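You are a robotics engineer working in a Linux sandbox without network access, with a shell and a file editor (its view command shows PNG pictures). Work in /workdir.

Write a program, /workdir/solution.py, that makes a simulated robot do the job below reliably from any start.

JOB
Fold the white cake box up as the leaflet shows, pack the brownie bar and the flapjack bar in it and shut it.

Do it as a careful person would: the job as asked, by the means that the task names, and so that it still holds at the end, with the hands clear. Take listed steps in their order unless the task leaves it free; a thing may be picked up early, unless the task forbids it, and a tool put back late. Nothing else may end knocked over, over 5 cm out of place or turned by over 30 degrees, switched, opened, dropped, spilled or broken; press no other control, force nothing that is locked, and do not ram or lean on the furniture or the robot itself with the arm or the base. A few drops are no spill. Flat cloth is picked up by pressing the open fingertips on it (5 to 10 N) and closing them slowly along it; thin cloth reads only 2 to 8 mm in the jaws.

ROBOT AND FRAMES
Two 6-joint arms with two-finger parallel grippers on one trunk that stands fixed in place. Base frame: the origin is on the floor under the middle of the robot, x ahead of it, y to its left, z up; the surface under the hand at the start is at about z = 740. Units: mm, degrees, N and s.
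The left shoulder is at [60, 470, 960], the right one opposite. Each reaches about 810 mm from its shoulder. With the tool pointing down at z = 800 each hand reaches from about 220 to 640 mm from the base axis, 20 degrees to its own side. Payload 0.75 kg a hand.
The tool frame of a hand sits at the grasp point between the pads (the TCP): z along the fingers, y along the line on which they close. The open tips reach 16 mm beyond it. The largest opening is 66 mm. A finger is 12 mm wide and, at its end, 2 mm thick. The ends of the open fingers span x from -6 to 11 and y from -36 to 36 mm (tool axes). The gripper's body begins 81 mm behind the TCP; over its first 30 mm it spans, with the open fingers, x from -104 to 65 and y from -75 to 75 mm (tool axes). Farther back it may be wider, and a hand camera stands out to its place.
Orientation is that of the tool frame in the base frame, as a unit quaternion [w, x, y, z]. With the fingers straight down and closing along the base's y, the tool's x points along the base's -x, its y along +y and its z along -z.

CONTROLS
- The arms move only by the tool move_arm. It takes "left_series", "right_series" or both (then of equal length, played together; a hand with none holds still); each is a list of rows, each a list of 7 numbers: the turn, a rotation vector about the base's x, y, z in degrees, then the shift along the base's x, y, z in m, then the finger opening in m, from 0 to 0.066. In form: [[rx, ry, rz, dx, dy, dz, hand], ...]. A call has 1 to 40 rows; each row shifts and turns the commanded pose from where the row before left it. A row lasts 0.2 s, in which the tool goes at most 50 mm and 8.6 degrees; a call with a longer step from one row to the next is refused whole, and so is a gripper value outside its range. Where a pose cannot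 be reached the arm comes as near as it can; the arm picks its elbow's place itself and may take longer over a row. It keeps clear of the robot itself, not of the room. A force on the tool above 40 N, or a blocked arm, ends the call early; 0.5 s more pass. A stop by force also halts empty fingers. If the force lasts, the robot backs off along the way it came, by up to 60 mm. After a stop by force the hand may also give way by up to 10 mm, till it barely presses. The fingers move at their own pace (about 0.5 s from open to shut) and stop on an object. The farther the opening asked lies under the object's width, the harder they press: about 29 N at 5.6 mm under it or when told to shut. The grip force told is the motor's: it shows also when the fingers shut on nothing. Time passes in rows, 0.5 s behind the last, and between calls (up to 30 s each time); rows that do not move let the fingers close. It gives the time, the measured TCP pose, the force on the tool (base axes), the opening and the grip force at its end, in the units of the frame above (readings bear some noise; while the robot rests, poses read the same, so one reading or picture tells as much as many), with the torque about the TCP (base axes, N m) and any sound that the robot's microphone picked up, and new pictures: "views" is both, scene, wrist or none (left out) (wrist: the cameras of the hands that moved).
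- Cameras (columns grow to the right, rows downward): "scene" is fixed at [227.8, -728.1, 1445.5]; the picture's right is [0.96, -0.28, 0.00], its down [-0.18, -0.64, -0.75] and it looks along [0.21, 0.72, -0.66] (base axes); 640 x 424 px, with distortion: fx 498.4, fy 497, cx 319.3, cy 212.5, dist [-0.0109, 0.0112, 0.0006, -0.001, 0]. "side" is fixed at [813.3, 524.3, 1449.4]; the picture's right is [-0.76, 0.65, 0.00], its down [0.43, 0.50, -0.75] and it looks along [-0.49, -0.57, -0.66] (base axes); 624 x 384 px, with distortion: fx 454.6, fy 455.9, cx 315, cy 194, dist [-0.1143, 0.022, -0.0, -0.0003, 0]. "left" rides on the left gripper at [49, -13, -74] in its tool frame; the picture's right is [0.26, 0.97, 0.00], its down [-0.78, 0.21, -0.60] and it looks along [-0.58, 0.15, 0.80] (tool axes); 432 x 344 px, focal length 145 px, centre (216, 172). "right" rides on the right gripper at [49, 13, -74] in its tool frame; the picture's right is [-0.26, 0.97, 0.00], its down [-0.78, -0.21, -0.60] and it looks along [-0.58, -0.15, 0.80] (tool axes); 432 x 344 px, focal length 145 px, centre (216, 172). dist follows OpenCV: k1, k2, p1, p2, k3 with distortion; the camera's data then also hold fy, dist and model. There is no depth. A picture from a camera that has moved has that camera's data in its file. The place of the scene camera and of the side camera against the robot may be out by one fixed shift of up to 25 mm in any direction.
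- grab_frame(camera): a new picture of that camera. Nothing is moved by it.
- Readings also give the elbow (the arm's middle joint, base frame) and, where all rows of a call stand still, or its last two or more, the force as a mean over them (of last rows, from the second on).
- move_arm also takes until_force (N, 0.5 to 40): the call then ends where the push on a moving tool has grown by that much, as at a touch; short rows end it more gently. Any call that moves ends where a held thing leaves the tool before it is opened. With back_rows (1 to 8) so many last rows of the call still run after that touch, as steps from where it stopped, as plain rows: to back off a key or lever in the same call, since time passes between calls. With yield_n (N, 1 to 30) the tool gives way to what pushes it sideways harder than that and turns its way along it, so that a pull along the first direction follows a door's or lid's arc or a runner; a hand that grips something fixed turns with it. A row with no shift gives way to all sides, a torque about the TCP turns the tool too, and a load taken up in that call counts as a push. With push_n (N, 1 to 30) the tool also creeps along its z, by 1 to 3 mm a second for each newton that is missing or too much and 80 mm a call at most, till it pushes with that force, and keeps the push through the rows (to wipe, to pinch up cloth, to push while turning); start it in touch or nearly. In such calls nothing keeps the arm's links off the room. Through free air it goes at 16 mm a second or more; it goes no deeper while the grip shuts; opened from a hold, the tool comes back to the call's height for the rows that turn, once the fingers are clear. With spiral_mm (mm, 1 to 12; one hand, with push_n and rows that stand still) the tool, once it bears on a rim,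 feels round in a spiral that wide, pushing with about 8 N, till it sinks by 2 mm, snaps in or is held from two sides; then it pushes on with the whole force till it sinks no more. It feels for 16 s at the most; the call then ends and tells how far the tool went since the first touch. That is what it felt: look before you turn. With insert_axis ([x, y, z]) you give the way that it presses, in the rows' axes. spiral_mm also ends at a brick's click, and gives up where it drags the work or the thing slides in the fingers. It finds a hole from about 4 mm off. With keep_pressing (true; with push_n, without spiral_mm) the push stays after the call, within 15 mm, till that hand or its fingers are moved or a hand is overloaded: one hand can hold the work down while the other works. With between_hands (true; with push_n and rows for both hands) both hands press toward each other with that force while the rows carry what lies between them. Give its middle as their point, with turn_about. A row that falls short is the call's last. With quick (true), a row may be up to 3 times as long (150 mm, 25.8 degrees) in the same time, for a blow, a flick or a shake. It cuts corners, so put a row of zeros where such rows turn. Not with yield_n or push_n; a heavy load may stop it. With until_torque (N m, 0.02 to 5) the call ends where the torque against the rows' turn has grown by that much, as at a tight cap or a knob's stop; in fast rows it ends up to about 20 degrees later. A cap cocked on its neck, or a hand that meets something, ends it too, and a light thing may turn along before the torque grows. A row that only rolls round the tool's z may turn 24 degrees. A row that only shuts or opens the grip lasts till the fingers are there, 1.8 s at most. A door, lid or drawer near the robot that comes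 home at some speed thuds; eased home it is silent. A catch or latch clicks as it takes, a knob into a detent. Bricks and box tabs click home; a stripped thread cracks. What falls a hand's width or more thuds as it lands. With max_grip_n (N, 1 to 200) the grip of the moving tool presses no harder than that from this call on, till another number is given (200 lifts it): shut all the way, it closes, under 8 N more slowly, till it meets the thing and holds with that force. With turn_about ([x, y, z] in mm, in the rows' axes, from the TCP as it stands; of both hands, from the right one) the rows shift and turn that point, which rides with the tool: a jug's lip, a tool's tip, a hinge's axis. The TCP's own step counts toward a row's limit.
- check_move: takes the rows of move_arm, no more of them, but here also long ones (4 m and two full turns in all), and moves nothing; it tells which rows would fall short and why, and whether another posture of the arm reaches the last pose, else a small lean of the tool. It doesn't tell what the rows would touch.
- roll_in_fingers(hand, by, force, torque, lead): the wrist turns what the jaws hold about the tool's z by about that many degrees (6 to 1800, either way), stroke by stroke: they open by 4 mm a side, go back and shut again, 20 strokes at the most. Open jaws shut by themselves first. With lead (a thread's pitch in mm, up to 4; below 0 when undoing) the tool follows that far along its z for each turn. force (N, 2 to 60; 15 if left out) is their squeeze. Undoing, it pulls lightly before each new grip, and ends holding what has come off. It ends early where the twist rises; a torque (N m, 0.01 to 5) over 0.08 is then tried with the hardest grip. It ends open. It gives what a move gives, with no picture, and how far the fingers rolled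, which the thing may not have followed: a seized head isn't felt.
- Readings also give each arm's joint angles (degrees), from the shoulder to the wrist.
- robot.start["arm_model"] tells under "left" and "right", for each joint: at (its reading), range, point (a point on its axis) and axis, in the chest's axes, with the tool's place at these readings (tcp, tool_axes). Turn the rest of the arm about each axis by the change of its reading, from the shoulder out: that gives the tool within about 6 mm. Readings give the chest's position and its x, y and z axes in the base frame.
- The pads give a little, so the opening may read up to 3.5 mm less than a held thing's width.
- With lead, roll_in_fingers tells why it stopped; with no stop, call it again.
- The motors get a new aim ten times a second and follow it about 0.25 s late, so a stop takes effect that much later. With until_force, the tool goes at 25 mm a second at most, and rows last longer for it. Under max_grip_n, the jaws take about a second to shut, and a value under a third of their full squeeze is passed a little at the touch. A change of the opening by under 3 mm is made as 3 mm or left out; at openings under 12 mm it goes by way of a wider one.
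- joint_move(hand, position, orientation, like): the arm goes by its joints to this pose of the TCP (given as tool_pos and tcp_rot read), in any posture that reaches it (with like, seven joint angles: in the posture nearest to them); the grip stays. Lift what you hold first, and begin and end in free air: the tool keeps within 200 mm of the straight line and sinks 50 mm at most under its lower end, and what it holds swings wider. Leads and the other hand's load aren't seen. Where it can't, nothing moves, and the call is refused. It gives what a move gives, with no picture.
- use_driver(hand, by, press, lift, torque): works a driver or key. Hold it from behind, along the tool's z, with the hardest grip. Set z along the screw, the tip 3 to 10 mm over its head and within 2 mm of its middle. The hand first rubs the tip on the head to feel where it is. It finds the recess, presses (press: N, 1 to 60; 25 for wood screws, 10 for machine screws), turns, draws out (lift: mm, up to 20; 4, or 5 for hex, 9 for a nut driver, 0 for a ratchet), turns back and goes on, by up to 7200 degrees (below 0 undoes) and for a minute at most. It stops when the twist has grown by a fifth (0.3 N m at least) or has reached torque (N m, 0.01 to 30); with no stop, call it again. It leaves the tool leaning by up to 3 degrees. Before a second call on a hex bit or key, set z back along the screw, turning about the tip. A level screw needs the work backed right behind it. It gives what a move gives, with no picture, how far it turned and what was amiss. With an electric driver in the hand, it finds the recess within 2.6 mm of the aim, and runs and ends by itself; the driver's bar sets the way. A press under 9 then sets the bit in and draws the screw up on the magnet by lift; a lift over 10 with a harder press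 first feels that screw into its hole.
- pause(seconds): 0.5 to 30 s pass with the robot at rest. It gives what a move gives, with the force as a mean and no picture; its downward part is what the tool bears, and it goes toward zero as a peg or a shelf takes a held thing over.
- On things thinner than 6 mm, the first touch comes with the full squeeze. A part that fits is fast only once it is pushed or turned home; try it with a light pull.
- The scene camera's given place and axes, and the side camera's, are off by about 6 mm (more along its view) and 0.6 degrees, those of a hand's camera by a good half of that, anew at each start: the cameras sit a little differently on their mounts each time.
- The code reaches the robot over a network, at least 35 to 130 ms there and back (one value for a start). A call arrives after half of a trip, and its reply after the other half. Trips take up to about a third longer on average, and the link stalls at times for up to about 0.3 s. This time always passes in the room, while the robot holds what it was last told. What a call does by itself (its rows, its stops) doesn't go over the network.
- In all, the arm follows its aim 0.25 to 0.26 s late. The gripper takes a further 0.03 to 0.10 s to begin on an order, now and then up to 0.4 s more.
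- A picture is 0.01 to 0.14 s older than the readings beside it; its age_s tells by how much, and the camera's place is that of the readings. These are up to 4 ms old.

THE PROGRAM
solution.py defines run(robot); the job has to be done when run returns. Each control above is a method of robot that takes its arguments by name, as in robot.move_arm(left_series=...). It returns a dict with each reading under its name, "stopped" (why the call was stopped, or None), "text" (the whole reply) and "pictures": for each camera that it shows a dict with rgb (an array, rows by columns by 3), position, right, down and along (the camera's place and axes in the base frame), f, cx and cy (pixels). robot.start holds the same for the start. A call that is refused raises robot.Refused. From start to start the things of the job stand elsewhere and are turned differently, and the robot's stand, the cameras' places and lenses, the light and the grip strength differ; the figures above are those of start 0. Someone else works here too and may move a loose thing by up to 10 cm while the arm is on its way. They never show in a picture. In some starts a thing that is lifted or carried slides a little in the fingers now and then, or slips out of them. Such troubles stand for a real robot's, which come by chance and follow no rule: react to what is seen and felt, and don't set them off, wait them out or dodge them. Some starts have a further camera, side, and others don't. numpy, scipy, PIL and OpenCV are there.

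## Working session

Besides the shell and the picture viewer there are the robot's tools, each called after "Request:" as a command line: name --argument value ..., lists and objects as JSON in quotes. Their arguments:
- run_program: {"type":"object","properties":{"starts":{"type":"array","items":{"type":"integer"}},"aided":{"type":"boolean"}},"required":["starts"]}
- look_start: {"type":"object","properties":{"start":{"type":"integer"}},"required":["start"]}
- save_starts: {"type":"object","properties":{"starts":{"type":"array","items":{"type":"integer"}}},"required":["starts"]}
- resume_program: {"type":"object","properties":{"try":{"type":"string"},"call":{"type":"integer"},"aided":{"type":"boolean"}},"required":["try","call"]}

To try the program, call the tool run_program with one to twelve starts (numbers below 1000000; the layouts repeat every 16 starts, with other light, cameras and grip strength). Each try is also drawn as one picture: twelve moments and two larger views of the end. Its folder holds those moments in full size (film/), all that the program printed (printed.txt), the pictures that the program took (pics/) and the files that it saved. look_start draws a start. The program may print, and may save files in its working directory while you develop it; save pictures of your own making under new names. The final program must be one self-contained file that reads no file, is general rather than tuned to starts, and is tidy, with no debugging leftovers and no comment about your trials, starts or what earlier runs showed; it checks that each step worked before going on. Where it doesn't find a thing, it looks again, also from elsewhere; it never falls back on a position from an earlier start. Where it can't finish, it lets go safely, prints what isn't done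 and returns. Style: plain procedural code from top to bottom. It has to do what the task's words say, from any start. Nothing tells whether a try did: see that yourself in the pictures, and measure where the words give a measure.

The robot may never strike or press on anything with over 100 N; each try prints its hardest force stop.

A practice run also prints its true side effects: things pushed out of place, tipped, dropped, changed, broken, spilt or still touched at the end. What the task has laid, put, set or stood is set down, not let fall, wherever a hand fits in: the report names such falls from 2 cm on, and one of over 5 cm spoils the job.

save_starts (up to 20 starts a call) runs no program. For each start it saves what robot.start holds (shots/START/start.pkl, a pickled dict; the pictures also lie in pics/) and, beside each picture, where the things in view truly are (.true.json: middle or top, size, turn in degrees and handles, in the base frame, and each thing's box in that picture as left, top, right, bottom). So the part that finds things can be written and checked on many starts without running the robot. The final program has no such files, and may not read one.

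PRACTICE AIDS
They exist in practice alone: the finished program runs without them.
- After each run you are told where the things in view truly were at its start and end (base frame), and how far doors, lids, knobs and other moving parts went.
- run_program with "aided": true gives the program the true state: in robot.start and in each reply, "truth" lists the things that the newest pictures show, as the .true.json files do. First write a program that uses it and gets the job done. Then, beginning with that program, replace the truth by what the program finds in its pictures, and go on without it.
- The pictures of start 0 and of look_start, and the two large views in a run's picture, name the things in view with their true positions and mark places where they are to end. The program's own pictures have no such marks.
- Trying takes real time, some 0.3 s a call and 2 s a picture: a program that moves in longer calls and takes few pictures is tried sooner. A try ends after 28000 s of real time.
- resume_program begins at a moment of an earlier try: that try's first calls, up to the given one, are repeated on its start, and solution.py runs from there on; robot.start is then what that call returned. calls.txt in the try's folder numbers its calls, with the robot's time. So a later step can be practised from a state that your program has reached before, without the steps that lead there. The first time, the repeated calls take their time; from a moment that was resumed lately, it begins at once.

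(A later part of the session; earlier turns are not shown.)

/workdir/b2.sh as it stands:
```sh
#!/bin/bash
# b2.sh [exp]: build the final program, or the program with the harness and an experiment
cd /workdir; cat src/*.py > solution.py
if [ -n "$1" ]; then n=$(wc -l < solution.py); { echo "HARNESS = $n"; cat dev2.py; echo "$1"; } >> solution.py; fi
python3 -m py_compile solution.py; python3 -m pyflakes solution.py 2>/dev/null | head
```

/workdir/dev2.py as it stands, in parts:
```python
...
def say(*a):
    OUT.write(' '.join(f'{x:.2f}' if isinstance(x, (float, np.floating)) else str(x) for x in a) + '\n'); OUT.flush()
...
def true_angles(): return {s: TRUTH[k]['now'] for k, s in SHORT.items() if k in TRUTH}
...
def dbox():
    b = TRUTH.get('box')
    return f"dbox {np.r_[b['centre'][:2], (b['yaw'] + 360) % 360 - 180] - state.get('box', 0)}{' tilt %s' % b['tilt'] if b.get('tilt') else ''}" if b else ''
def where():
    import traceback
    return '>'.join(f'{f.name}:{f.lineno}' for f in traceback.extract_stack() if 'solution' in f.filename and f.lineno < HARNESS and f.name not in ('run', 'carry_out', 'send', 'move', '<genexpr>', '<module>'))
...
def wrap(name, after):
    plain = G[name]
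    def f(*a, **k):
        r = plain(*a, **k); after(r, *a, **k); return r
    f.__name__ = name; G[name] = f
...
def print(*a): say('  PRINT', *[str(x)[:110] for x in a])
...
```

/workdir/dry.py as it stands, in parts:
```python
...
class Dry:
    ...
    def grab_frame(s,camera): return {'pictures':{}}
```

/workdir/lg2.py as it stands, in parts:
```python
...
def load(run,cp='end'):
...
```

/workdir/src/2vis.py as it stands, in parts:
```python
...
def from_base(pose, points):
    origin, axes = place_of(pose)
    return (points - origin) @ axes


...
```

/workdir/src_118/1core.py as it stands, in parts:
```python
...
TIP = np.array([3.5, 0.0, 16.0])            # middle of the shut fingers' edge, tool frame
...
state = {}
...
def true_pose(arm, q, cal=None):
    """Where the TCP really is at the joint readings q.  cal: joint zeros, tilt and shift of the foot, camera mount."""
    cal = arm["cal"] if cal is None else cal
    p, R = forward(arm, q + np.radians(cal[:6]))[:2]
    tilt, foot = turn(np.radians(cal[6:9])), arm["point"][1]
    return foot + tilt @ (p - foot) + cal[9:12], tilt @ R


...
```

```bash
cd /workdir; sed -n '/STEP 13 /,/STEP 17 /p' runs/120_start139/out.txt | cut -c1-150 | grep -v ' bar ' | grep -v -E 'plan|back_off|PRINT|SEARCH' ; echo; sed -n '/STEP 13 /,/STEP 21 /p' runs/120_start136/out.txt | cut -c1-150 | grep -v ' bar ' | grep -v -E 'plan|back_off|PRINT|SEARCH'
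```

```text
STEP 13 fold_ear -1 1 ok call 260 t=571 cpu=0 peak 24 r fold_ear:1151 | RFE=88 LFE=94 LBE=88
  #264 located [394.8 -19.8  -1.4] dbox [2.2 1.8 0.4] bare 0.003 | 
  STOP 272 lift_flap:1071 stopped in row 15 (left hand): the force on the tool passed its limit at 40 N (the readings are [  9. -13.   2.] [ 1. -0.  3
  RETRY lift_flap IW 1
  #285 located [395.3 -21.5  -1.7] dbox [ 2.7  0.5 -0.3] bare 0.000 | LFE=88 IW=9
  LIFT IW True [2 w2 g7][1 w0 g6][-2 w-3 g7] 
STEP 14 lift_flap IW ok call 293 t=628 cpu=1 peak 27 l lift_flap:1073 | IW=15
  #297 located [397.2 -27.1  -1.9] dbox [ 1.8  1.1 -0.1] bare 0.000 | 
  LIFT IW True [2 w-1 g7][2 w-6 g7] 
STEP 15 lift_flap IW ok call 305 t=647 cpu=0 peak 37 l lift_flap:1071 | IW=22
  #308 located [397.9 -32.4  -1.8] dbox [ 2.1  1.4 -0.2] bare 0.002 FW 1/-0 | 
  #312 located [398.  -32.8  -1.7] dbox [ 2.   1.8 -0.3] bare 0.003 | 
  #326 located [397.4 -33.8  -1.5] dbox [ 2.6  1.8 -0.5] bare 0.005 FW 49/44 | RBE=86 FW=44 IW=23
STEP 16 raise_front ok call 327 t=680 cpu=1 peak 27 r raise_front:1172>hold:1027>bear:270 | 
  #338 grip seat_tabs:1236 37.80 32.20
  #342 grip seat_tabs:1236 11.00 33.30
  RETRY roll_front 1
  #355 located [400.3 -20.6  -2.2] dbox [2.7 0.6 0.2] bare 0.000 FW 50/51 WT 30/3 IW 0/27 | RBE=84 LBE=84 FW=51 WT=3 IW=27
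  #359 located [400.1 -20.9  -2.2] dbox [2.9 0.9 0.2] bare 0.000 | 
  #375 grip seat_tabs:1236 42.80 29.50
  #379 grip seat_tabs:1236 12.60 32.90
  RETRY roll_front 2
  #392 located [400.8 -24.6  -2.5] dbox [2.2 1.6 0.5] bare 0.000 FW 49/51 WT 31/3 IW 1/27 | 
  #396 located [400.3 -24.7  -2.5] dbox [2.7 1.7 0.5] bare 0.000 | 
  #411 grip seat_tabs:1236 40.50 33.10
  #415 grip seat_tabs:1236 17.10 32.90
  #430 located [402.8 -33.5  -3.5] dbox [2.2 1.5 0.5] bare 0.000 | WT=-1 IW=31
  #441 located [393.4  -8.3  -3.3] dbox [2.6 1.3 0.3] bare 0.000 | RBE=81
  RETRY roll_front 3
  #444 located [393.6  -8.3  -3.3] dbox [2.4 1.3 0.3] bare 0.003 FW 50/50 WT 30/-1 IW -0/32 | 
  #448 located [393.6  -8.6  -3.4] dbox [2.4 1.6 0.4] bare 0.002 | RS=90
  #463 grip seat_tabs:1236 43.00 29.90
  #467 grip seat_tabs:1236 14.80 33.30
  RETRY roll_front 4
  #480 located [392.7 -17.2  -3.2] dbox [2.3 1.2 0.2] bare 0.001 FW 49/51 WT 30/-1 IW 0/31 | 
  #484 located [392.4 -17.6  -3.2] dbox [2.6 1.6 0.2] bare 0.004 | 
  #500 grip seat_tabs:1236 43.00 30.40
  #504 grip seat_tabs:1236 23.90 32.90
  #519 located [390.5 -42.   -3.8] dbox [ 2.5  2.  -0.2] bare 0.000 | IW=42
  #530 located [390.   -9.9  -3.8] dbox [ 3.   0.9 -0.2] bare 0.000 | 
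  RETRY roll_front 5
  #533 located [390.1  -9.9  -3.8] dbox [ 2.9  0.9 -0.2] bare 0.003 FW 53/50 WT 32/0 IW 2/42 | 
  #537 located [390.  -10.3  -3.8] dbox [ 3.   1.3 -0.2] bare 0.002 | 
  STOP 549 roll_front:1207>brush:257 stopped in row 4 (left hand): the force on the tool passed its limit at 40 N (the readings are  [0. 1. 6.] [3. 0.
  #563 located [389.3 -28.   -4.2] dbox [2.7 2.  0.2] bare 0.024 | WT=2 IW=57
  #575 located [391.7  -9.7  -4.4] dbox [2.3 0.7 0.4] bare 0.018 | 
  RETRY roll_front 6
  #578 located [391.6  -9.8  -4.4] dbox [2.4 0.8 0.4] bare 0.000 FW 47/50 WT 31/2 IW 31/57 | 
  #582 located [391.4 -10.   -4.4] dbox [2.6 1.  0.4] bare 0.004 | 
  #596 grip seat_tabs:1236 8.50 32.80
  #598 grip seat_tabs:1244 8.50 14.40
  #603 grip seat_tabs:1249 11.00 13.30
  HEARD 612 click, click roll_front:1212>seat_tabs:1255>stroke:1226>bear:270
  #623 located [396.4 -10.   -5.1] dbox [2.6 1.  0.1] bare 0.001 FW 85/90 WT 84/87 IW 89/92 | LFE=90 FW=90 WT=87 IW=92
STEP 17 roll_front ok call 624 t=1165 cpu=13 peak 34 l roll_front:1207>brush:257 | 

STEP 13 fold_ear -1 1 ok call 261 t=563 cpu=0 peak 25 r fold_ear:1153>dwell:283 | RFE=90
  #265 located [392.9 -10.9   1.3] dbox [-0.9 -2.1 -0.3] bare 0.000 | 
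  LIFT IW True [4 w-1 g7][-0 w-3 g7] 
STEP 14 lift_flap IW ok call 278 t=591 cpu=0 peak 29 l lift_flap:1059 | IW=10
  #282 located [392.2 -11.3   1.5] dbox [-0.2 -1.7 -0.5] bare 0.011 | 
  LIFT IW True [0 w2 g5][-0 w-4 g7] 
STEP 15 lift_flap IW ok call 291 t=611 cpu=0 peak 29 l lift_flap:1071 | IW=18
  #294 located [392.6 -10.9   1.3] dbox [-0.6 -2.1 -0.3] bare 0.000 FW 0/-0 | 
  #303 located [392.1 -10.9   1.4] dbox [-0.1 -2.1 -0.4] bare 0.005 FW 48/45 | FW=45
STEP 16 raise_front ok call 304 t=630 cpu=1 peak 25 r raise_front:1181>dwell:283 | 
  STOP 313 roll_front:1209>brush:257 stopped in row 6 (right hand): the force on the tool passed its limit at 40 N (the readings are [ 2.  0. -1.] [-0
  RETRY roll_front 1
  #325 located [395.3 -23.4   0.9] dbox [-0.3 -1.6 -0.9] bare 0.027 FW 36/51 WT 60/50 IW 30/30 | RBE=80 LBE=83 FW=51 WT=50 IW=30
  #329 located [394.6 -23.3   1.1] dbox [ 0.4 -1.7 -1.1] bare 0.055 | 
  #342 grip seat_tabs:1236 20.30 27.80
  #346 grip seat_tabs:1236 10.40 30.90
  #348 grip seat_tabs:1244 8.60 13.80
  HEARD 349 click, click roll_front:1212>seat_tabs:1245>stroke:1225
  #361 located [397.7 -25.5   0.3] dbox [ 0.3 -1.5 -0.3] bare 0.001 FW 86/90 WT 85/85 IW 89/94 | LFE=90 FW=90 WT=85 IW=94
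STEP 17 roll_front ok call 362 t=726 cpu=3 peak 25 r roll_front:1196>hold:1027>bear:270 | 
  #371 located [398.1 -26.    0.2] dbox [-0.1 -1.  -0.2] bare 0.005 | 
  #374 grip take_front:1281 8.80 13.70
  #381 located [390.7 119.6   0.2] dbox [ 1.3 -2.6 -0.2] bare 0.000 | 
STEP 18 move_on LID ok call 382 t=757 cpu=1 peak 20 l move_on:1323>place_box:1313>shift_box:1287>take_front:1278 | 
  #387 located [391.1 119.3   0.2] dbox [ 0.9 -2.3 -0.2] bare 0.000 | 
  LIFT RW True [5 w6 g6][0 w3 g9] 
STEP 19 lift_flap RW ok call 394 t=779 cpu=0 peak 34 r lift_flap:1071 | RW=18
  #399 located [395.2 121.8   0.7] dbox [ 0.8 -1.8 -0.7] bare 0.000 | 
  LIFT LW True [2 w6 g6][-8 w3 g9] 
STEP 20 lift_flap LW ok call 410 t=803 cpu=0 peak 37 r lift_flap:1059 | LW=18
  #415 located [389.1 119.8  -0.3] dbox [ 0.9 -1.8 -0.7] bare 0.000 | 
  STOP 420 lift_flap:1073 stopped in row 2 (right hand): the force on the tool passed its limit at 49 N (the readings are [ 2. -0.  2.] [-1. -2.  1.]
  RETRY lift_flap LF 1
  #434 located [389.  117.8  -0.3] dbox [ 1.  -0.8 -0.7] bare 0.015 | LF=17
  STOP 440 lift_flap:1073 stopped in row 2 (right hand): the force on the tool passed its limit at 44 N (the readings are [ 2. -1.  2.] [0. 1. 3.]
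  RETRY lift_flap LF 2
  #454 located [389.2 118.3  -0.3] dbox [ 0.8 -1.3 -0.7] bare 0.017 | LF=27
  #464 located [389.7 126.    0.3] dbox [ 1.3 -2.  -0.3] bare 0.002 LF 34/34 | LF=34
  LIFT LF True [6 w5 g7][1 w2 g7][5 w1 g6][1 w-3 g7][4 w-2 g8][2 w-8 g0] 
STEP 21 lift_flap LF ok call 465 t=884 cpu=3 peak 37 r lift_flap:1071 | 
```

```bash
cd /workdir; ./b2.sh 'def run(robot):
    plain = G["brush"]
    def brush(hand, way, **k):
        for w in way: plain(hand, [w], **k); tell("b", "left", "right", pic=True)
    G["brush"] = brush
    trace("fold_ear", pic=True); go(robot, ("120_start138", 12), last=13)'
```

```text
(no output)
```

Request:
resume_program --try "120_start138" --call 225 --aided true

```text
start 138: the program ran to its end; ended at 531 s after 51 calls; force stops 0; side effects: cake box is still touched; picture: runs/121_start138/film.png
truly, at the start (base frame, mm): white cake box middle [425.0, -81.0, 741.0], turned 176.0 degrees; brownie bar middle [322.0, 174.0, 749.0], turned -9.0 degrees; white cake box inside top [425.0, -83.0, 743.0], turned 176.0 degrees; flapjack bar middle [457.0, 212.0, 749.0], turned -56.0 degrees; white cake box right side middle [317.0, -73.0, 741.0], turned to -0.0 degrees (shut 90.0, open 0.0); white cake box inner wall middle [439.0, 91.0, 741.0], turned to -0.0 degrees (shut 90.0, open 0.0); white cake box right back ear middle [309.0, -185.0, 741.0], turned to 0.0 degrees (shut 90.0, open 0.0); white cake box wall top middle [436.0, 61.0, 741.0], turned to -0.0 degrees (shut 90.0, open 0.0); white cake box right front ear middle [326.0, 39.0, 741.0], turned to -0.0 degrees (shut 90.0, open 0.0); white cake box front wall middle [434.0, 32.0, 741.0], turned to -0.0 degrees (shut 90.0, open 0.0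); white cake box back wall middle [417.0, -194.0, 741.0], turned to -0.0 degrees (shut 90.0, open 0.0); white cake box right lid wing middle [311.0, -298.0, 741.0], turned to 0.0 degrees (shut 90.0, open 0.0); white cake box left front ear middle [542.0, 23.0, 741.0], turned to -0.0 degrees (shut 90.0, open 0.0); white cake box lid middle [408.0, -302.0, 741.0], turned to 0.0 degrees (shut 90.0, open 0.0); white cake box left side middle [533.0, -90.0, 741.0], turned to -0.0 degrees (shut 90.0, open 0.0); white cake box left back ear middle [524.0, -202.0, 741.0], turned to 0.0 degrees (shut 90.0, open 0.0)
truly, at the end (base frame, mm): white cake box middle [397.0, -32.0, 741.0], turned -172.0 degrees; brownie bar middle [433.0, 328.0, 749.0], turned 91.0 degrees; white cake box inside top [397.0, -34.0, 743.0], turned -172.0 degrees; flapjack bar middle [548.0, 308.0, 749.0], turned -90.0 degrees; white cake box right front ear middle [334.0, 44.0, 767.0], turned to 87.2 degrees (shut 90.0, open 0.0); white cake box right back ear middle [358.0, -123.0, 767.0], turned to 87.3 degrees (shut 90.0, open 0.0); white cake box right side middle [317.0, -44.0, 768.0], turned to 91.6 degrees (shut 90.0, open 0.0); white cake box left back ear middle [460.0, -106.0, 767.0], turned to 91.4 degrees (shut 90.0, open 0.0); white cake box back wall middle [413.0, -144.0, 742.0], turned to 0.0 degrees (shut 90.0, open 0.0); white cake box left side middle [477.0, -20.0, 768.0], turned to 91.4 degrees (shut 90.0, open 0.0); white cake box front wall middle [380.0, 80.0, 742.0], turned to 0.0 degrees (shut 90.0, open 0.0); white cake box left front ear middle [436.0, 58.0, 767.0], turned to 89.0 degrees (shut 90.0, open 0.0); white cake box wall top middle [376.0, 110.0, 742.0],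 turned to 0.2 degrees (shut 90.0, open 0.0); white cake box inner wall middle [372.0, 139.0, 742.0], turned to 0.0 degrees (shut 90.0, open 0.0); white cake box lid middle [429.0, -251.0, 742.0], turned to -0.0 degrees (shut 90.0, open 0.0); white cake box right lid wing middle [333.0, -268.0, 742.0], turned to 0.0 degrees (shut 90.0, open 0.0)
truly, parts that move: white cake box right side turns from 90 (shut) to 0 (open) degrees: -0 at the start, -0 to 157.9 on the way, 91.6 at the end; white cake box inner wall turns from 90 (shut) to 0 (open) degrees: -0 at the start, -0 to -0 on the way, 0 at the end; white cake box right back ear turns from 90 (shut) to 0 (open) degrees: 0 at the start, -68.6 to 158.4 on the way, 87.3 at the end; white cake box wall top turns from 90 (shut) to 0 (open) degrees: -0 at the start, -0 to 0.2 on the way, 0.2 at the end; white cake box right front ear turns from 90 (shut) to 0 (open) degrees: -0 at the start, -68.6 to 147.8 on the way, 87.2 at the end; white cake box front wall turns from 90 (shut) to 0 (open) degrees: -0 at the start, -0 to 0.3 on the way, 0 at the end; white cake box back wall turns from 90 (shut) to 0 (open) degrees: -0 at the start, -1.3 to -0 on the way, 0 at the end; white cake box right lid wing turns from 90 (shut) to 0 (open) degrees: 0 at the start, 0 to 0 on the way, 0 at the end
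```

```bash
cd /workdir; cut -c1-230 runs/121_start138/out.txt | head -30; ls runs/121_start138/pics | tail -8 | tr '\n' ' '
```

```text
  #229 located [391.9 -14.4   1.1] dbox [-3.9 -3.6 -0.1] bare 0.018 | RS=90 LS=91 RFE=-37 LFE=89 RBE=89 LBE=91
  #231 fold_ear:1148 L tip=[-132.1  127.2   14.7] miss=[-2.1 -2.   1.7] F=[-14.  16.  11.] w=0 g=21.5 dbox [-3.9 -3.6 -0.1] RS=88 RFE=-43
  #233 fold_ear:1151 L tip=[-58.2  89.   20. ] miss=[ 7.9 -2.8  1.6] F=[-8. 10.  5.] w=55 g=0.1 dbox [-1.9 -6.6 -0.1] RS=81 RFE=88 RBE=87
  #235 brush:257 L tip=[-56.4  85.9  17.6] miss=[6.4 7.4 1.1] F=[-10.  23.   9.] w=50 g=1.1 dbox [-1.9 -6.6 -0.1] RS=86 RFE=92
  #236 b L tip=[-56.4  85.9  17.6] miss=[6.4 7.4 1.1] F=[-10.  23.   9.] w=50 g=1.1 R tip=[  0.4 -25.4   6.2] miss=[-0.  -5.4 -0.2] F=[ 4. -1. 22.] w=0 g=21.2 dbox [-1.9 -6.6 -0.1] 
  #238 brush:257 L tip=[-59.1  80.6  10.8] miss=[ 4.5 12.9 -5.4] F=[-13.  28.   4.] w=43 g=0.8 dbox [-0.9 -9.6  0.9] RS=92 RFE=95
  #239 b L tip=[-59.1  80.6  10.8] miss=[ 4.5 12.9 -5.4] F=[-13.  28.   4.] w=43 g=0.8 R tip=[  1.3 -27.3   6.3] miss=[ 0.9 -7.3 -0. ] F=[ 5. -4. 23.] w=0 g=21.3 dbox [-0.9 -9.6  0.9] 
  #241 brush:257 L tip=[-62.8  71.6   9.3] miss=[ 4.4 13.2 -6.3] F=[-12.  28.   4.] w=36 g=2.3 dbox [  3.1 -14.6   3.9] RFE=97
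  #242 b L tip=[-62.8  71.6   9.3] miss=[ 4.4 13.2 -6.3] F=[-12.  28.   4.] w=36 g=2.3 R tip=[  3.6 -30.4   6.1] miss=[  3.2 -10.4  -0.3] F=[ 4. -6. 24.] w=0 g=21.1 dbox [  3.1 -14.6   3.9] 
  #244 brush:257 L tip=[-66.9  63.1   9.3] miss=[ 4.6 11.4 -5.5] F=[-14.  33.   7.] w=28 g=2.8 dbox [  5.1 -19.6   5.9] RFE=101
  #245 b L tip=[-66.9  63.1   9.3] miss=[ 4.6 11.4 -5.5] F=[-14.  33.   7.] w=28 g=2.8 R tip=[  6.3 -32.7   6.3] miss=[  5.9 -12.7  -0.1] F=[  3. -10.  25.] w=0 g=20.7 dbox [  5.1 -19.6   5.9] 
  #248 fold_ear:1154 L tip=[-51.3  51.2  18.2] miss=[-0.3 -2.   3.2] F=[-11.  11.   3.] w=65 g=1.2 dbox [  6.1 -19.6   6.9] RFE=61
  #250 fold_ear:1155 L tip=[-54.7  55.7  72.1] miss=[ 2.3  2.5 -2.9] F=[-2.  2. -8.] w=65 g=0.0 dbox [  6.1 -19.6   6.9] 
  #250 ear RFE 0/61
  RETRY fold_ear -1 1 1
  #254 located [401.1 -30.2   8.7] dbox [-4.1 -2.8 -0.7] bare 0.000 | 
  #256 fold_ear:1148 L tip=[-125.9  125.6   15.4] miss=[ 4.1 -3.6  2.4] F=[-5.  9.  5.] w=0 g=21.1 dbox [-4.1 -2.8 -0.7] 
  #258 fold_ear:1151 L tip=[-67.9  92.7  19.6] miss=[-1.7  0.9  1.2] F=[-6. 11.  5.] w=55 g=0.1 dbox [-4.1 -2.8 -0.7] RFE=89
  #260 brush:257 L tip=[-60.7  81.4  18. ] miss=[2.1 2.8 1.5] F=[-6. 13.  4.] w=50 g=0.1 dbox [-4.1 -2.8 -0.7] RFE=103
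  #261 b L tip=[-60.7  81.4  18. ] miss=[2.1 2.8 1.5] F=[-6. 13.  4.] w=50 g=0.1 R tip=[ -4.8 -15.    6.2] miss=[  4.2 -12.2  -0.2] F=[ 1. -9. 24.] w=0 g=21.6 dbox [-4.1 -2.8 -0.7] 
  #263 brush:257 L tip=[-61.3  70.6  18.2] miss=[2.3 2.9 2.1] F=[-6. 14.  3.] w=43 g=0.0 dbox [-4.1 -2.8 -0.7] RFE=118
  #264 b L tip=[-61.3  70.6  18.2] miss=[2.3 2.9 2.1] F=[-6. 14.  3.] w=43 g=0.0 R tip=[ -4.8 -14.9   6.2] miss=[  4.1 -12.   -0.2] F=[ 2. -9. 23.] w=0 g=21.4 dbox [-4.1 -2.8 -0.7] 
  #266 brush:257 L tip=[-65.1  61.6  17.9] miss=[2.1 3.2 2.4] F=[-6. 15.  3.] w=36 g=0.0 dbox [-4.1 -2.8 -0.7] RFE=133
  #267 b L tip=[-65.1  61.6  17.9] miss=[2.1 3.2 2.4] F=[-6. 15.  3.] w=36 g=0.0 R tip=[ -4.8 -14.9   6.2] miss=[  4.1 -12.   -0.2] F=[ 1. -8. 23.] w=0 g=21.2 dbox [-4.1 -2.8 -0.7] 
  #269 brush:257 L tip=[-69.   54.9  16.5] miss=[2.6 3.3 1.6] F=[-8. 16.  3.] w=27 g=0.1 dbox [-4.1 -2.8 -0.7] RFE=147
  #270 b L tip=[-69.   54.9  16.5] miss=[2.6 3.3 1.6] F=[-8. 16.  3.] w=27 g=0.1 R tip=[ -4.7 -14.9   6.3] miss=[  4.2 -12.1  -0.1] F=[ 1. -8. 24.] w=0 g=22.0 dbox [-4.1 -2.8 -0.7] 
  #273 fold_ear:1154 L tip=[-50.5  54.   17.6] miss=[0.5 0.8 2.6] F=[-8. 14.  4.] w=65 g=0.0 dbox [-4.1 -1.8 -0.7] RFE=87
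  #275 fold_ear:1155 L tip=[-54.5  57.3  71.8] miss=[ 2.5  4.1 -3.2] F=[ 1.  0. -8.] w=65 g=0.1 dbox [-4.1 -1.8 -0.7] 
  #275 ear RFE 85/87
STEP 13 fold_ear -1 1 ok call 276 t=530 cpu=1 peak 36 l fold_ear:1152>brush:257 | 
314_scene.json 314_scene.png 315_left.json 315_left.png 316_scene.json 316_scene.png 317_scene.json 317_scene.png 
```

```bash
cd /workdir; ./b2.sh 'def run(robot):
    plain = G["move"]
    def move(*a, **k):
        import sys
        if sys._getframe(1).f_code.co_name == "fold_ear" and isinstance(k.get("left"), list) and len(k["left"]) in (2, 6) and "views" not in k and not state.get("n", 0) > 1:
            state["n"] = state.get("n", 0) + 1
            way = k["left"]
            for i, w in enumerate(way):
                r = plain(**{**k, "left": [w], "views": "wrist", "free": k.get("free", True) and i == len(way) - 1}); tell("m", "left", pic=True)
            return r
        return plain(*a, **k)
    G["move"] = move
    go(robot, ("120_start138", 12), last=13)'
```

```text
(no output)
```

Request:
resume_program --try "120_start138" --call 225 --aided true

```text
start 138: the program ran to its end; ended at 505 s after 25 calls; force stops 0; side effects: cake box is still touched; picture: runs/122_start138/film.png
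truly, at the start (base frame, mm): white cake box middle [425.0, -81.0, 741.0], turned 176.0 degrees; brownie bar middle [322.0, 174.0, 749.0], turned -9.0 degrees; white cake box inside top [425.0, -83.0, 743.0], turned 176.0 degrees; flapjack bar middle [457.0, 212.0, 749.0], turned -56.0 degrees; white cake box right side middle [317.0, -73.0, 741.0], turned to -0.0 degrees (shut 90.0, open 0.0); white cake box inner wall middle [439.0, 91.0, 741.0], turned to -0.0 degrees (shut 90.0, open 0.0); white cake box right back ear middle [309.0, -185.0, 741.0], turned to 0.0 degrees (shut 90.0, open 0.0); white cake box wall top middle [436.0, 61.0, 741.0], turned to -0.0 degrees (shut 90.0, open 0.0); white cake box right front ear middle [326.0, 39.0, 741.0], turned to -0.0 degrees (shut 90.0, open 0.0); white cake box front wall middle [434.0, 32.0, 741.0], turned to -0.0 degrees (shut 90.0, open 0.0); white cake box back wall middle [417.0, -194.0, 741.0], turned to -0.0 degrees (shut 90.0, open 0.0); white cake box right lid wing middle [311.0, -298.0, 741.0], turned to 0.0 degrees (shut 90.0, open 0.0); white cake box left front ear middle [542.0, 23.0, 741.0], turned to -0.0 degrees (shut 90.0, open 0.0); white cake box lid middle [408.0, -302.0, 741.0], turned to 0.0 degrees (shut 90.0, open 0.0); white cake box left side middle [533.0, -90.0, 741.0], turned to -0.0 degrees (shut 90.0, open 0.0); white cake box left back ear middle [524.0, -202.0, 741.0], turned to 0.0 degrees (shut 90.0, open 0.0)
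truly, at the end (base frame, mm): white cake box middle [390.0, -21.0, 741.0], turned -179.0 degrees; brownie bar middle [433.0, 328.0, 749.0], turned 91.0 degrees; white cake box inside top [390.0, -23.0, 743.0], turned -179.0 degrees; flapjack bar middle [548.0, 308.0, 749.0], turned -90.0 degrees; white cake box right front ear middle [337.0, 62.0, 768.0], turned to 87.9 degrees (shut 90.0, open 0.0); white cake box right back ear middle [340.0, -107.0, 768.0], turned to 87.2 degrees (shut 90.0, open 0.0); white cake box left back ear middle [443.0, -103.0, 767.0], turned to 91.4 degrees (shut 90.0, open 0.0); white cake box back wall middle [393.0, -134.0, 742.0], turned to 0.0 degrees (shut 90.0, open 0.0); white cake box right side middle [309.0, -23.0, 768.0], turned to 90.5 degrees (shut 90.0, open 0.0); white cake box left side middle [471.0, -19.0, 768.0], turned to 91.4 degrees (shut 90.0, open 0.0); white cake box front wall middle [388.0, 92.0, 742.0], turned to 0.0 degrees (shut 90.0, open 0.0); white cake box left front ear middle [440.0, 64.0, 767.0], turned to 89.2 degrees (shut 90.0, open 0.0); white cake box wall top middle [388.0, 122.0, 742.0], turned to 0.2 degrees (shut 90.0, open 0.0); white cake box inner wall middle [387.0, 152.0, 742.0], turned to 0.0 degrees (shut 90.0, open 0.0); white cake box lid middle [395.0, -242.0, 742.0], turned to -0.0 degrees (shut 90.0, open 0.0); white cake box right lid wing middle [297.0, -248.0, 742.0], turned to 0.0 degrees (shut 90.0, open 0.0)
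truly, parts that move: white cake box right side turns from 90 (shut) to 0 (open) degrees: -0 at the start, -0 to 91.4 on the way, 90.5 at the end; white cake box inner wall turns from 90 (shut) to 0 (open) degrees: -0 at the start, -0 to -0 on the way, 0 at the end; white cake box right back ear turns from 90 (shut) to 0 (open) degrees: 0 at the start, 0 to 89.1 on the way, 87.2 at the end; white cake box wall top turns from 90 (shut) to 0 (open) degrees: -0 at the start, -0 to 0.2 on the way, 0.2 at the end; white cake box right front ear turns from 90 (shut) to 0 (open) degrees: -0 at the start, -41.1 to 149 on the way, 87.9 at the end; white cake box front wall turns from 90 (shut) to 0 (open) degrees: -0 at the start, -0 to 0.1 on the way, 0 at the end; white cake box back wall turns from 90 (shut) to 0 (open) degrees: -0 at the start, -0 to -0 on the way, 0 at the end; white cake box right lid wing turns from 90 (shut) to 0 (open) degrees: 0 at the start, 0 to 0 on the way, 0 at the end
```

```bash
cd /workdir; cut -c1-200 runs/122_start138/out.txt | head -14; python3 - <<'E'
import pickle,cv2,numpy as np
L=pickle.load(open('/workdir/runs/122_start138/log.pkl','rb'))
ims=[r['pictures']['left']['rgb'] for n,r,*_ in L if 'left' in r['pictures'] and n>229][:8]
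ims=[(255*(i/255)**.6).astype('u1')[20:300,50:380] for i in ims]
cv2.imwrite('/workdir/v/a.png',np.vstack([np.hstack(ims[:4]),np.hstack(ims[4:8])])[...,::-1])
E
```

```text
  #229 located [391.9 -14.4   1.1] dbox [-3.9 -3.6 -0.1] bare 0.012 | RS=90 LS=91 RFE=-37 LFE=89 RBE=89 LBE=91
  #231 m L tip=[-126.7  151.5   17.7] miss=[ 3.3 -3.7  2.7] F=[-6.  7.  6.] w=0 g=21.0 dbox [-3.9 -3.6 -0.1] 
  #233 m L tip=[-131.4  128.    14.6] miss=[-1.4 -1.2  1.6] F=[-11.  13.  10.] w=0 g=21.3 dbox [-3.9 -3.6 -0.1] RS=88 RFE=-41
  #235 m L tip=[-93.  137.6   9.5] miss=[-1.   3.1 -2.6] F=[ 1.  4. -2.] w=0 g=20.9 dbox [-1.9 -6.6 -0.1] RS=75 RFE=2 RBE=87
  #237 m L tip=[-73.7 130.9  16.8] miss=[ 2.7 -3.7  2.9] F=[-9.  7.  6.] w=0 g=20.6 dbox [-1.9 -6.6 -0.1] RFE=25
  #239 m L tip=[-63.1 127.4  16.5] miss=[ 2.7 -1.8  0.8] F=[-6.  7.  6.] w=8 g=0.1 dbox [-1.9 -6.6 -0.1] RS=82 RFE=35
  #241 m L tip=[-63.9 116.9  19.7] miss=[ 6.  -2.2  2.6] F=[-4.  7.  0.] w=40 g=0.0 dbox [-1.9 -6.6 -0.1] RS=84 RFE=54
  #243 m L tip=[-62.  103.2  19.8] miss=[ 5.9 -2.4  1.7] F=[-8.  8.  6.] w=52 g=0.0 dbox [-1.9 -6.6 -0.1] RFE=71
  #245 m L tip=[-60.7  88.2  21.2] miss=[ 5.4 -3.5  2.8] F=[-6.  9.  4.] w=55 g=0.1 dbox [-1.9 -6.6 -0.1] RFE=88
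  #249 ear RFE 85/88
STEP 13 fold_ear -1 1 ok call 250 t=505 cpu=1 peak 23 r fold_ear:1151 | RS=90
END RS=90 LS=91 RFE=88 LFE=89 RBE=87 LBE=91 FW=0 WT=0 IW=0 BW=0 LID=-0 RW=0 [ 49. 348.   9.] [164. 326.   9.]
```

View /workdir/v/a.png

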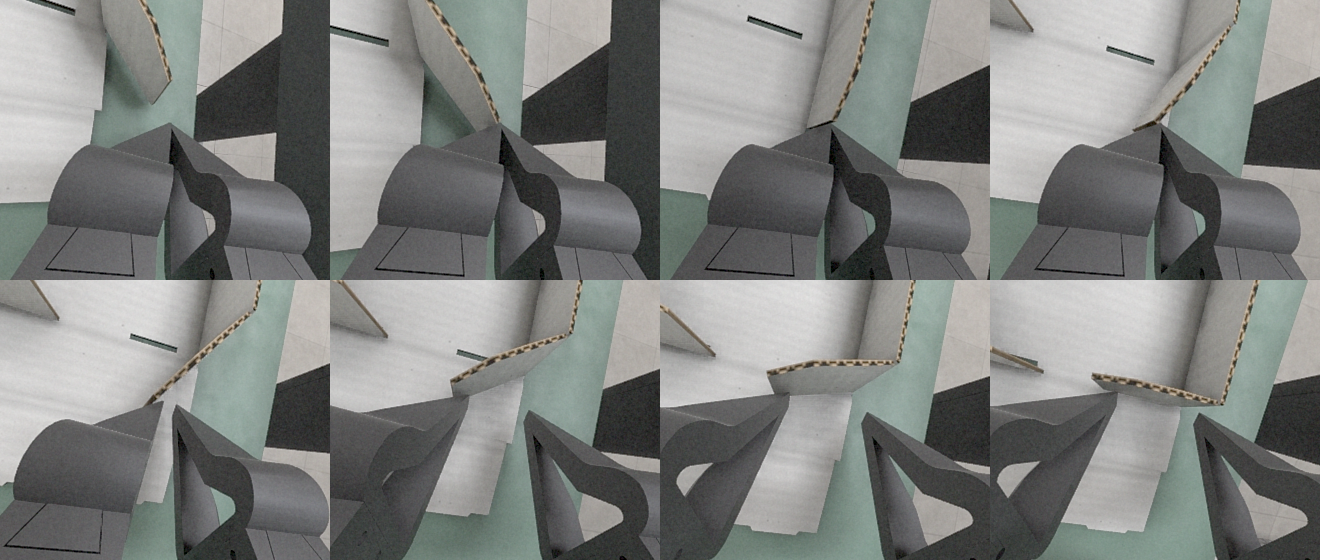

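```bash
cd /workdir; grep -h ' ear ' runs/{088,095,097,107,118,120}_*/out.txt | awk '{split($4,a,"/"); k=$3" "a[1]; n[k]++; if(!(k in lo)||a[2]<lo[k])lo[k]=a[2]; if(a[2]>hi[k])hi[k]=a[2]} END{for(k in n) print k, "n="n[k], lo[k], hi[k]}' | sort | tr '\n' ';'; echo; cat > tl3.py <<'E'
import glob,re
import numpy as np
for d in sorted(glob.glob('runs/0[89][578]_*')+glob.glob('runs/107_*')+glob.glob('runs/118_*')+glob.glob('runs/120_*')):
    last=None; out=[]; pend=None
    for l in open(d+'/out.txt'):
        m=re.search(r'located \[(.*?)\]',l)
        if m:
            p=np.array(m.group(1).split(),float)
            if pend: out.append(f'{pend} {np.linalg.norm((p-last)[:2]):.0f}/{(p-last)[2]:.0f}'); pend=None
            last=p
        m=re.search(r' ear (\w+) ',l)
        if m: pend=m.group(1)
    big=[o for o in out if int(o.split()[1].split('/')[0])>=5]
    if big: print(d[5:],big)
E
python3 tl3.py; sed -n '/^def read_ear/,/^def /p' src/2vis.py; sed -n '/^def read_creases/,/^def /p' src/2vis.py
```

```text
LBE 85 n=1 92 92;LBE 90 n=11 92 94;LBE 95 n=35 93 96;LFE 0 n=1 73 73;LFE 100 n=2 99 101;LFE 85 n=20 86 90;LFE 90 n=23 89 94;LFE 95 n=2 96 97;RBE 90 n=38 91 95;RBE 95 n=9 93 97;RFE 100 n=1 99 99;RFE 70 n=1 61 61;RFE 85 n=38 86 90;RFE 90 n=7 88 92;
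088_start101 ['RFE 5/0']
097_start114 ['LFE 5/0', 'RFE 10/-4']
107_start120 ['LFE 5/-2']
118_start133 ['LFE 20/-8']
118_start134 ['RBE 6/1', 'RFE 5/0']
120_start138 ['RFE 17/6']
120_start139 ['LFE 5/-1']
def read_ear(view, name):
    """The angle at which an ear's top edge lies along a thin brown line, as the card's cut edges show; 0 if none does."""
    rgb = cv2.GaussianBlur(view["rgb"], (0, 0), 0.7)
    rgb /= np.median(rgb[view["card"]], 0) if view["card"].any() else 255
    brown = cv2.morphologyEx(np.maximum(rgb[..., 0] - rgb[..., 2], 0), cv2.MORPH_TOPHAT, np.ones((9, 9)))
    near = np.exp(-(cv2.distanceTransform((brown < 0.06).astype(np.uint8), cv2.DIST_L2, 3) / 3) ** 2)
    corners = PANELS[name][2]
    edge = np.vstack([np.linspace(corners[4], corners[3], 9)[2:], np.linspace(corners[3], corners[2], 5)[1:]])
    best = (0.45, 0)
    for angle in range(-45, 121, 5):
        origin, axes = folded(state["box"], {**state["folds"], name: angle})[name]
        for shift in itertools.product(range(-6, 7, 2), range(-6, 7, 2), [0]):
            best = max(best, (sample(near, project(view, origin + shift + edge @ axes.T)).mean(), angle))
    return best[1]


# ---------------------------------------------------------------- the table

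TABLE_GRID = table_grid((450, -50), (400, 750), 5.0)


def map_table(views, covered):
def read_creases(views, creases):
    """Set a chain of creases to the angles at which their panels cover the most card and the least bare table."""
    moving = {creases[0]}
    for panel, (parent, _, _) in PANELS.items():
        if parent in moving:
            moving.add(panel)
    options = list(itertools.product(*(range(0, 121, 30 if name in ("top", "inner") else 6) for name in creases)))
    trials = [folded(state["box"], {**state["folds"], **dict(zip(creases, angles))}) for angles in options]
    scores = -3.0 * np.abs(np.array(options) - [state["folds"].get(name, 0) for name in creases]).sum(1)
    for view in views:
        camera = camera_pose(view)
        still = silhouette(view, {panel: trials[0][panel] for panel in PANELS if panel not in moving}, camera)
        evidence = (view["pale"] * over_table(view, camera) - view["table"] * 1.0) * (1 - cv2.dilate(still, np.ones((5, 5))))
        origin, axes = trials[0][creases[0]]
        pixel = np.linalg.norm(origin + axes @ PANELS[creases[0]][2].mean(0) - camera[0]) / view["f"]
        scores += [pixel ** 2 * (evidence * silhouette(view, {panel: places[panel] for panel in moving}, camera)).sum()
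                   for places in trials]
    state["folds"].update(zip(creases, options[scores.argmax()]))


def read_ear(view, name):
```

```bash
cd /workdir; cat >> dev2.py <<'E'
def snap(tag, *hands):
    r = state['robot']; r.grab_frame(camera='scene'); r.grab_frame(camera='right'); a = true_angles()
    def tips(h):
        p, R = true_pose(state[h], state[h]['q']); w = state[h]['width'] / 2
        return ' '.join(str(from_base(state['box'], p + R @ (TIP + [0, s * w, 0]))[1:].round()) for s in (1, -1))
    say(f"  #{NCALL[0]} {tag} L {tips('left')} w={state['left']['width']:.0f} g={r.arm['left_grip_force']:.0f} F={np.round(r.arm['left_wrist_force'])} R={np.round(r.arm['right_wrist_force'])}", *[f"{k}={a[k]:.0f}" for k in ('FW', 'WT', 'IW')], dbox())
def trace_roll():
    def after(r, *a, **k):
        w = where()
        if 'roll_front' in w and not any(n + ':' in w for n in ('travel', 'rest', 'settle', 'hold')): snap(w.split('>', 1)[-1])
    wrap('move', after); wrap('grip', after)
E
./b2.sh 'def run(robot):
    G["ATTEMPTS"] = 1; trace_roll(); go(robot, ("120_start139", 16), last=17)'
```

```text
(no output)
```

Request:
resume_program --try "120_start139" --call 327 --aided true

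```text
start 139: the program ran to its end; ended at 735 s after 60 calls; force stops 1, the hardest at 40 N; side effects: none; picture: runs/123_start139/film.png
truly, at the start (base frame, mm): white cake box middle [359.0, -59.0, 741.0], turned 158.0 degrees; brownie bar middle [312.0, 265.0, 749.0], turned 131.0 degrees; white cake box inside top [358.0, -61.0, 743.0], turned 158.0 degrees; flapjack bar middle [596.0, 224.0, 749.0], turned 162.0 degrees; white cake box right side middle [258.0, -18.0, 741.0], turned to -0.0 degrees (shut 90.0, open 0.0); white cake box right back ear middle [216.0, -122.0, 741.0], turned to 0.0 degrees (shut 90.0, open 0.0); white cake box right front ear middle [301.0, 86.0, 741.0], turned to -0.0 degrees (shut 90.0, open 0.0); white cake box back wall middle [315.0, -164.0, 741.0], turned to -0.0 degrees (shut 90.0, open 0.0); white cake box front wall middle [402.0, 45.0, 741.0], turned to -0.0 degrees (shut 90.0, open 0.0); white cake box wall top middle [413.0, 73.0, 741.0], turned to -0.0 degrees (shut 90.0, open 0.0); white cake box left side middle [459.0, -100.0, 741.0], turned to -0.0 degrees (shut 90.0, open 0.0); white cake box inner wall middle [424.0, 100.0, 741.0], turned to -0.0 degrees (shut 90.0, open 0.0); white cake box left back ear middle [416.0, -205.0, 741.0], turned to 0.0 degrees (shut 90.0, open 0.0); white cake box left front ear middle [501.0, 4.0, 741.0], turned to -0.0 degrees (shut 90.0, open 0.0); white cake box right lid wing middle [183.0, -230.0, 741.0], turned to 0.0 degrees (shut 90.0, open 0.0); white cake box lid middle [274.0, -264.0, 741.0], turned to -0.0 degrees (shut 90.0, open 0.0)
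truly, at the end (base frame, mm): white cake box middle [402.0, 15.0, 741.0], turned 176.0 degrees; brownie bar middle [444.0, 317.0, 749.0], turned 90.0 degrees; white cake box inside top [402.0, 13.0, 743.0], turned 176.0 degrees; flapjack bar middle [548.0, 362.0, 749.0], turned 89.0 degrees; white cake box lid flap middle [377.0, -309.0, 742.0], turned to 0.6 degrees (shut 90.0, open 0.0); white cake box lid middle [385.0, -206.0, 742.0], turned to -0.0 degrees (shut 90.0, open 0.0); white cake box right lid wing middle [288.0, -201.0, 742.0], turned to 0.3 degrees (shut 90.0, open 0.0); white cake box inner wall middle [413.0, 144.0, 814.0], turned to 24.8 degrees (shut 90.0, open 0.0); white cake box left lid wing middle [482.0, -217.0, 742.0], turned to 0.3 degrees (shut 90.0, open 0.0); white cake box wall top middle [412.0, 137.0, 785.0], turned to 3.1 degrees (shut 90.0, open 0.0); white cake box front wall middle [411.0, 118.0, 762.0], turned to 50.8 degrees (shut 90.0, open 0.0); white cake box right front ear middle [357.0, 103.0, 768.0], turned to 88.0 degrees (shut 90.0, open 0.0); white cake box back wall middle [394.0, -98.0, 742.0], turned to 0.0 degrees (shut 90.0, open 0.0); white cake box right back ear middle [343.0, -66.0, 768.0], turned to 86.2 degrees (shut 90.0, open 0.0); white cake box left front ear middle [460.0, 95.0, 767.0], turned to 88.5 degrees (shut 90.0, open 0.0); white cake box left back ear middle [447.0, -74.0, 767.0], turned to 86.7 degrees (shut 90.0, open 0.0)
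truly, parts that move: white cake box right side turns from 90 (shut) to 0 (open) degrees: -0 at the start, -0 to 157.3 on the way, 89.4 at the end; white cake box right back ear turns from 90 (shut) to 0 (open) degrees: 0 at the start, -66.6 to 158.1 on the way, 86.2 at the end; white cake box right front ear turns from 90 (shut) to 0 (open) degrees: -0 at the start, -66.7 to 149.6 on the way, 88 at the end; white cake box back wall turns from 90 (shut) to 0 (open) degrees: -0 at the start, -0.8 to 4.2 on the way, 0 at the end; white cake box front wall turns from 90 (shut) to 0 (open) degrees: -0 at the start, -0.4 to 90.6 on the way, 50.8 at the end; white cake box wall top turns from 90 (shut) to 0 (open) degrees: -0 at the start, -1.2 to 17 on the way, 3.1 at the end; white cake box left side turns from 90 (shut) to 0 (open) degrees: -0 at the start, -0 to 158.4 on the way, 91.7 at the end; white cake box inner wall turns from 90 (shut) to 0 (open) degrees: -0 at the start, -0 to 117.5 on the way, 24.8 at the end
```

```bash
cd /workdir; cut -c1-190 runs/123_start139/out.txt | head -18; echo; cut -c1-200 runs/116_start123/out.txt | head -24; grep -h 'STEP 15' runs/{088,095,097,107,118,120}_*/out.txt | grep -oE 'IW=[0-9]+' | sort | uniq -c | tr '\n' ' '
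```

```text
  #331 roll_front:1203 L [183.  56.] [183.  56.] w=0 g=26 F=[-10.   6.   6.] R=[ 4.  5. 21.] FW=44 WT=1 IW=23 dbox [ 2.6  1.8 -0.5]
  #334 roll_front:1204 L [134.  56.] [97. 97.] w=55 g=0 F=[-11.   9.   4.] R=[ 3.  4. 22.] FW=74 WT=3 IW=27 dbox [ 2.6  1.8 -0.5]
  #337 brush:257 L [112.  57.] [70. 97.] w=58 g=0 F=[-10.  10.   4.] R=[ 4.  4. 22.] FW=88 WT=4 IW=29 dbox [ 2.6  1.8 -0.5]
  #340 brush:257 L [100.  48.] [54. 88.] w=61 g=0 F=[-12.  12.   6.] R=[ 3.  4. 21.] FW=90 WT=10 IW=42 dbox [ 2.6  1.8 -0.5]
  #343 brush:257 L [96. 42.] [45. 74.] w=61 g=0 F=[-14.  14.   5.] R=[ 3.  4. 22.] FW=90 WT=16 IW=58 dbox [ 2.6  0.8 -0.5]
  #346 brush:257 L [94. 37.] [40. 58.] w=58 g=0 F=[-14.  15.   6.] R=[ 3.  3. 23.] FW=90 WT=17 IW=78 dbox [ 2.6  0.8 -0.5]
  #349 brush:257 L [93. 32.] [43. 40.] w=51 g=0 F=[-10.  14.   4.] R=[ 2.  3. 21.] FW=90 WT=16 IW=101 dbox [ 2.6  0.8 -0.5]
  #352 brush:257 L [97. 21.] [53. 21.] w=44 g=6 F=[ 20. -30.   0.] R=[ 3.  3. 22.] FW=78 WT=10 IW=113 dbox [ 2.6  1.8 -0.5]
  #354 grip seat_tabs:1236 42.80 29.20
  #356 seat_tabs:1236 L [97. 21.] [54. 22.] w=43 g=29 F=[ 16. -26.  -0.] R=[ 3.  3. 10.] FW=78 WT=5 IW=117 dbox [ 2.6  1.8 -0.5]
  #359 seat_tabs:1237 L [97. 21.] [54. 23.] w=43 g=30 F=[ 14. -22.  -4.] R=[ 2.  3. 11.] FW=77 WT=4 IW=118 dbox [1.6 2.8 0.5]
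  #362 seat_tabs:1240 L [104.  20.] [58. 22.] w=45 g=0 F=[  9. -12.  -6.] R=[ 2.  3. 11.] FW=71 WT=4 IW=67 dbox [1.6 2.8 0.5]
  #365 seat_tabs:1241 L [105.  21.] [61. 13.] w=45 g=1 F=[-18.  26.   4.] R=[ 2.  3. 11.] FW=78 WT=4 IW=67 dbox [1.6 1.8 0.5]
  #366 grip seat_tabs:1236 11.00 32.60
  #368 seat_tabs:1236 L [91. 20.] [81. 18.] w=11 g=33 F=[-10.  19.  11.] R=[ 2.  2. 12.] FW=91 WT=2 IW=32 dbox [1.6 1.8 0.5]
  #371 seat_tabs:1237 L [88. 23.] [87. 23.] w=2 g=33 F=[ 14. -13.   0.] R=[ 2.  1. 13.] FW=88 WT=-1 IW=7 dbox [ 2.6  0.8 -0.5]
  PRINT Cut short: the inner wall doesn't lie against the front wall
  #373 grip back_off:1496 1.80 33.20

CP 107_start123 659.00
  #337 roll_front:1200 L tip=[  0.2 185.3  55.2] miss=[0.2 0.2 0.2] F=[-11.   6.   6.] w=0 g=25.8 dbox [1.4 0.3 1. ] RS=90 LS=92 RFE=88 LFE=91 RBE=86 LBE=87 FW=42 IW=23
  #339 roll_front:1201 L tip=[ -0.4 116.   73.6] miss=[-0.4  2.8 -1.1] F=[-11.   9.   5.] w=55 g=0.0 dbox [0.4 0.3 1. ] FW=74 WT=3 IW=26
  #341 brush:257 L tip=[ 0.2 90.6 73.5] miss=[ 0.2  1.6 -1.5] F=[-13.  10.   4.] w=58 g=0.1 dbox [0.4 0.3 0. ] FW=89 IW=29
  #343 brush:257 L tip=[ 0.8 77.4 64.7] miss=[ 0.8  2.4 -0.8] F=[-11.  12.   6.] w=61 g=0.0 dbox [0.4 0.3 0. ] RFE=90 FW=90 WT=12 IW=43
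  #345 brush:257 L tip=[ 1.1 71.  54.3] miss=[1.1 2.5 0.3] F=[-12.  14.   5.] w=61 g=0.1 dbox [0.4 0.3 0. ] WT=23 IW=55
  #347 brush:257 L tip=[ 1.6 67.1 43.8] miss=[1.6 0.6 1.3] F=[-12.  13.   5.] w=58 g=0.1 dbox [0.4 0.3 0. ] WT=26 IW=73
  #349 brush:257 L tip=[ 1.6 68.9 32.5] miss=[ 1.6 -0.1  2.5] F=[-13.  14.   6.] w=51 g=0.5 dbox [0.4 0.3 0. ] IW=96
  #351 brush:257 L tip=[-2.5 74.  16.5] miss=[-2.5 -8.   2.5] F=[ 17. -27.  -6.] w=40 g=4.8 dbox [-0.6  1.3  1. ] FW=87 WT=18 IW=124
  #353 grip seat_tabs:1233 9.60 32.80
  #355 seat_tabs:1234 L tip=[ 0.8 86.3 13.9] miss=[ 0.8  4.3 -1.1] F=[ 16. -16.  -1.] w=8 g=32.7 dbox [1.4 3.3 0. ] LBE=83 FW=91 WT=57
  #356 grip seat_tabs:1241 8.50 13.10
  #358 stroke:1222 L tip=[-0.3 86.9  2.9] miss=[-0.3  3.9 -2.1] F=[ 5. -3. 27.] w=9 g=12.0 dbox [1.4 3.3 0. ] WT=60 IW=120
  #362 seat_tabs:1245 L tip=[36.  83.  22.7] miss=[-4.   0.  -2.3] F=[-19.  16.   2.] w=16 g=1.3 dbox [ 2.4  3.3 -1. ] WT=47
  #363 grip seat_tabs:1246 9.60 12.60
  #366 let_go:743 R tip=[  2.1 -59.7  84.5] miss=[ 0.6 -2.3 -3.3] F=[ 9.  9. -7.] w=0 g=25.7 dbox [ 6.4  4.3 -1. ] WT=58
  #369 seat_tabs:1249 R tip=[-61.5  85.4  75.9] miss=[0.5 5.4 5.9] F=[ -3. -16.   3.] w=0 g=26.0 dbox [7.4 3.3 0. ] 
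  #375 seat_tabs:1251 R tip=[-63.8  80.7  58. ] miss=[-1.8  0.7  3. ] F=[ 4. 12. 26.] w=0 g=25.9 dbox [7.4 3.3 0. ] 
  HEARD 376 click, click roll_front:1209>seat_tabs:1252>stroke:1222
  #377 stroke:1222 L tip=[40.8 87.2  2.9] miss=[ 0.8  4.2 -2.1] F=[-12.  16.  25.] w=9 g=12.1 dbox [7.4 3.3 0. ] WT=94 IW=86
  #380 seat_tabs:1253 R tip=[-65.   85.2  76.8] miss=[-1.   5.2  4.8] F=[ 3.  7. -7.] w=0 g=25.8 dbox [8.4 3.3 0. ] tilt 1 
  #382 seat_tabs:1254 R tip=[-123.5  -11.8  109.4] miss=[-3.5 -1.8 -0.6] F=[ 2. 13. -5.] w=0 g=25.6 dbox [9.4 3.3 0. ] tilt 1 
  #385 seat_tabs:1256 L tip=[40.4 87.1 81. ] miss=[-0.3 -0.3  1. ] F=[ -2.   3. -10.] w=45 g=0.0 dbox [9.4 3.3 0. ] 
  #387 seat_tabs:1258 L tip=[ 1.4 81.7 66.6] miss=[ 1.4 -0.3  0.6] F=[-6.  7.  3.] w=0 g=25.5 dbox [9.4 3.3 0. ] 
      2 IW=10       3 IW=11       3 IW=12      10 IW=13       9 IW=14       8 IW=15       3 IW=16       2 IW=17       3 IW=18       1 IW=19       2 IW=22       1 IW=8 
```

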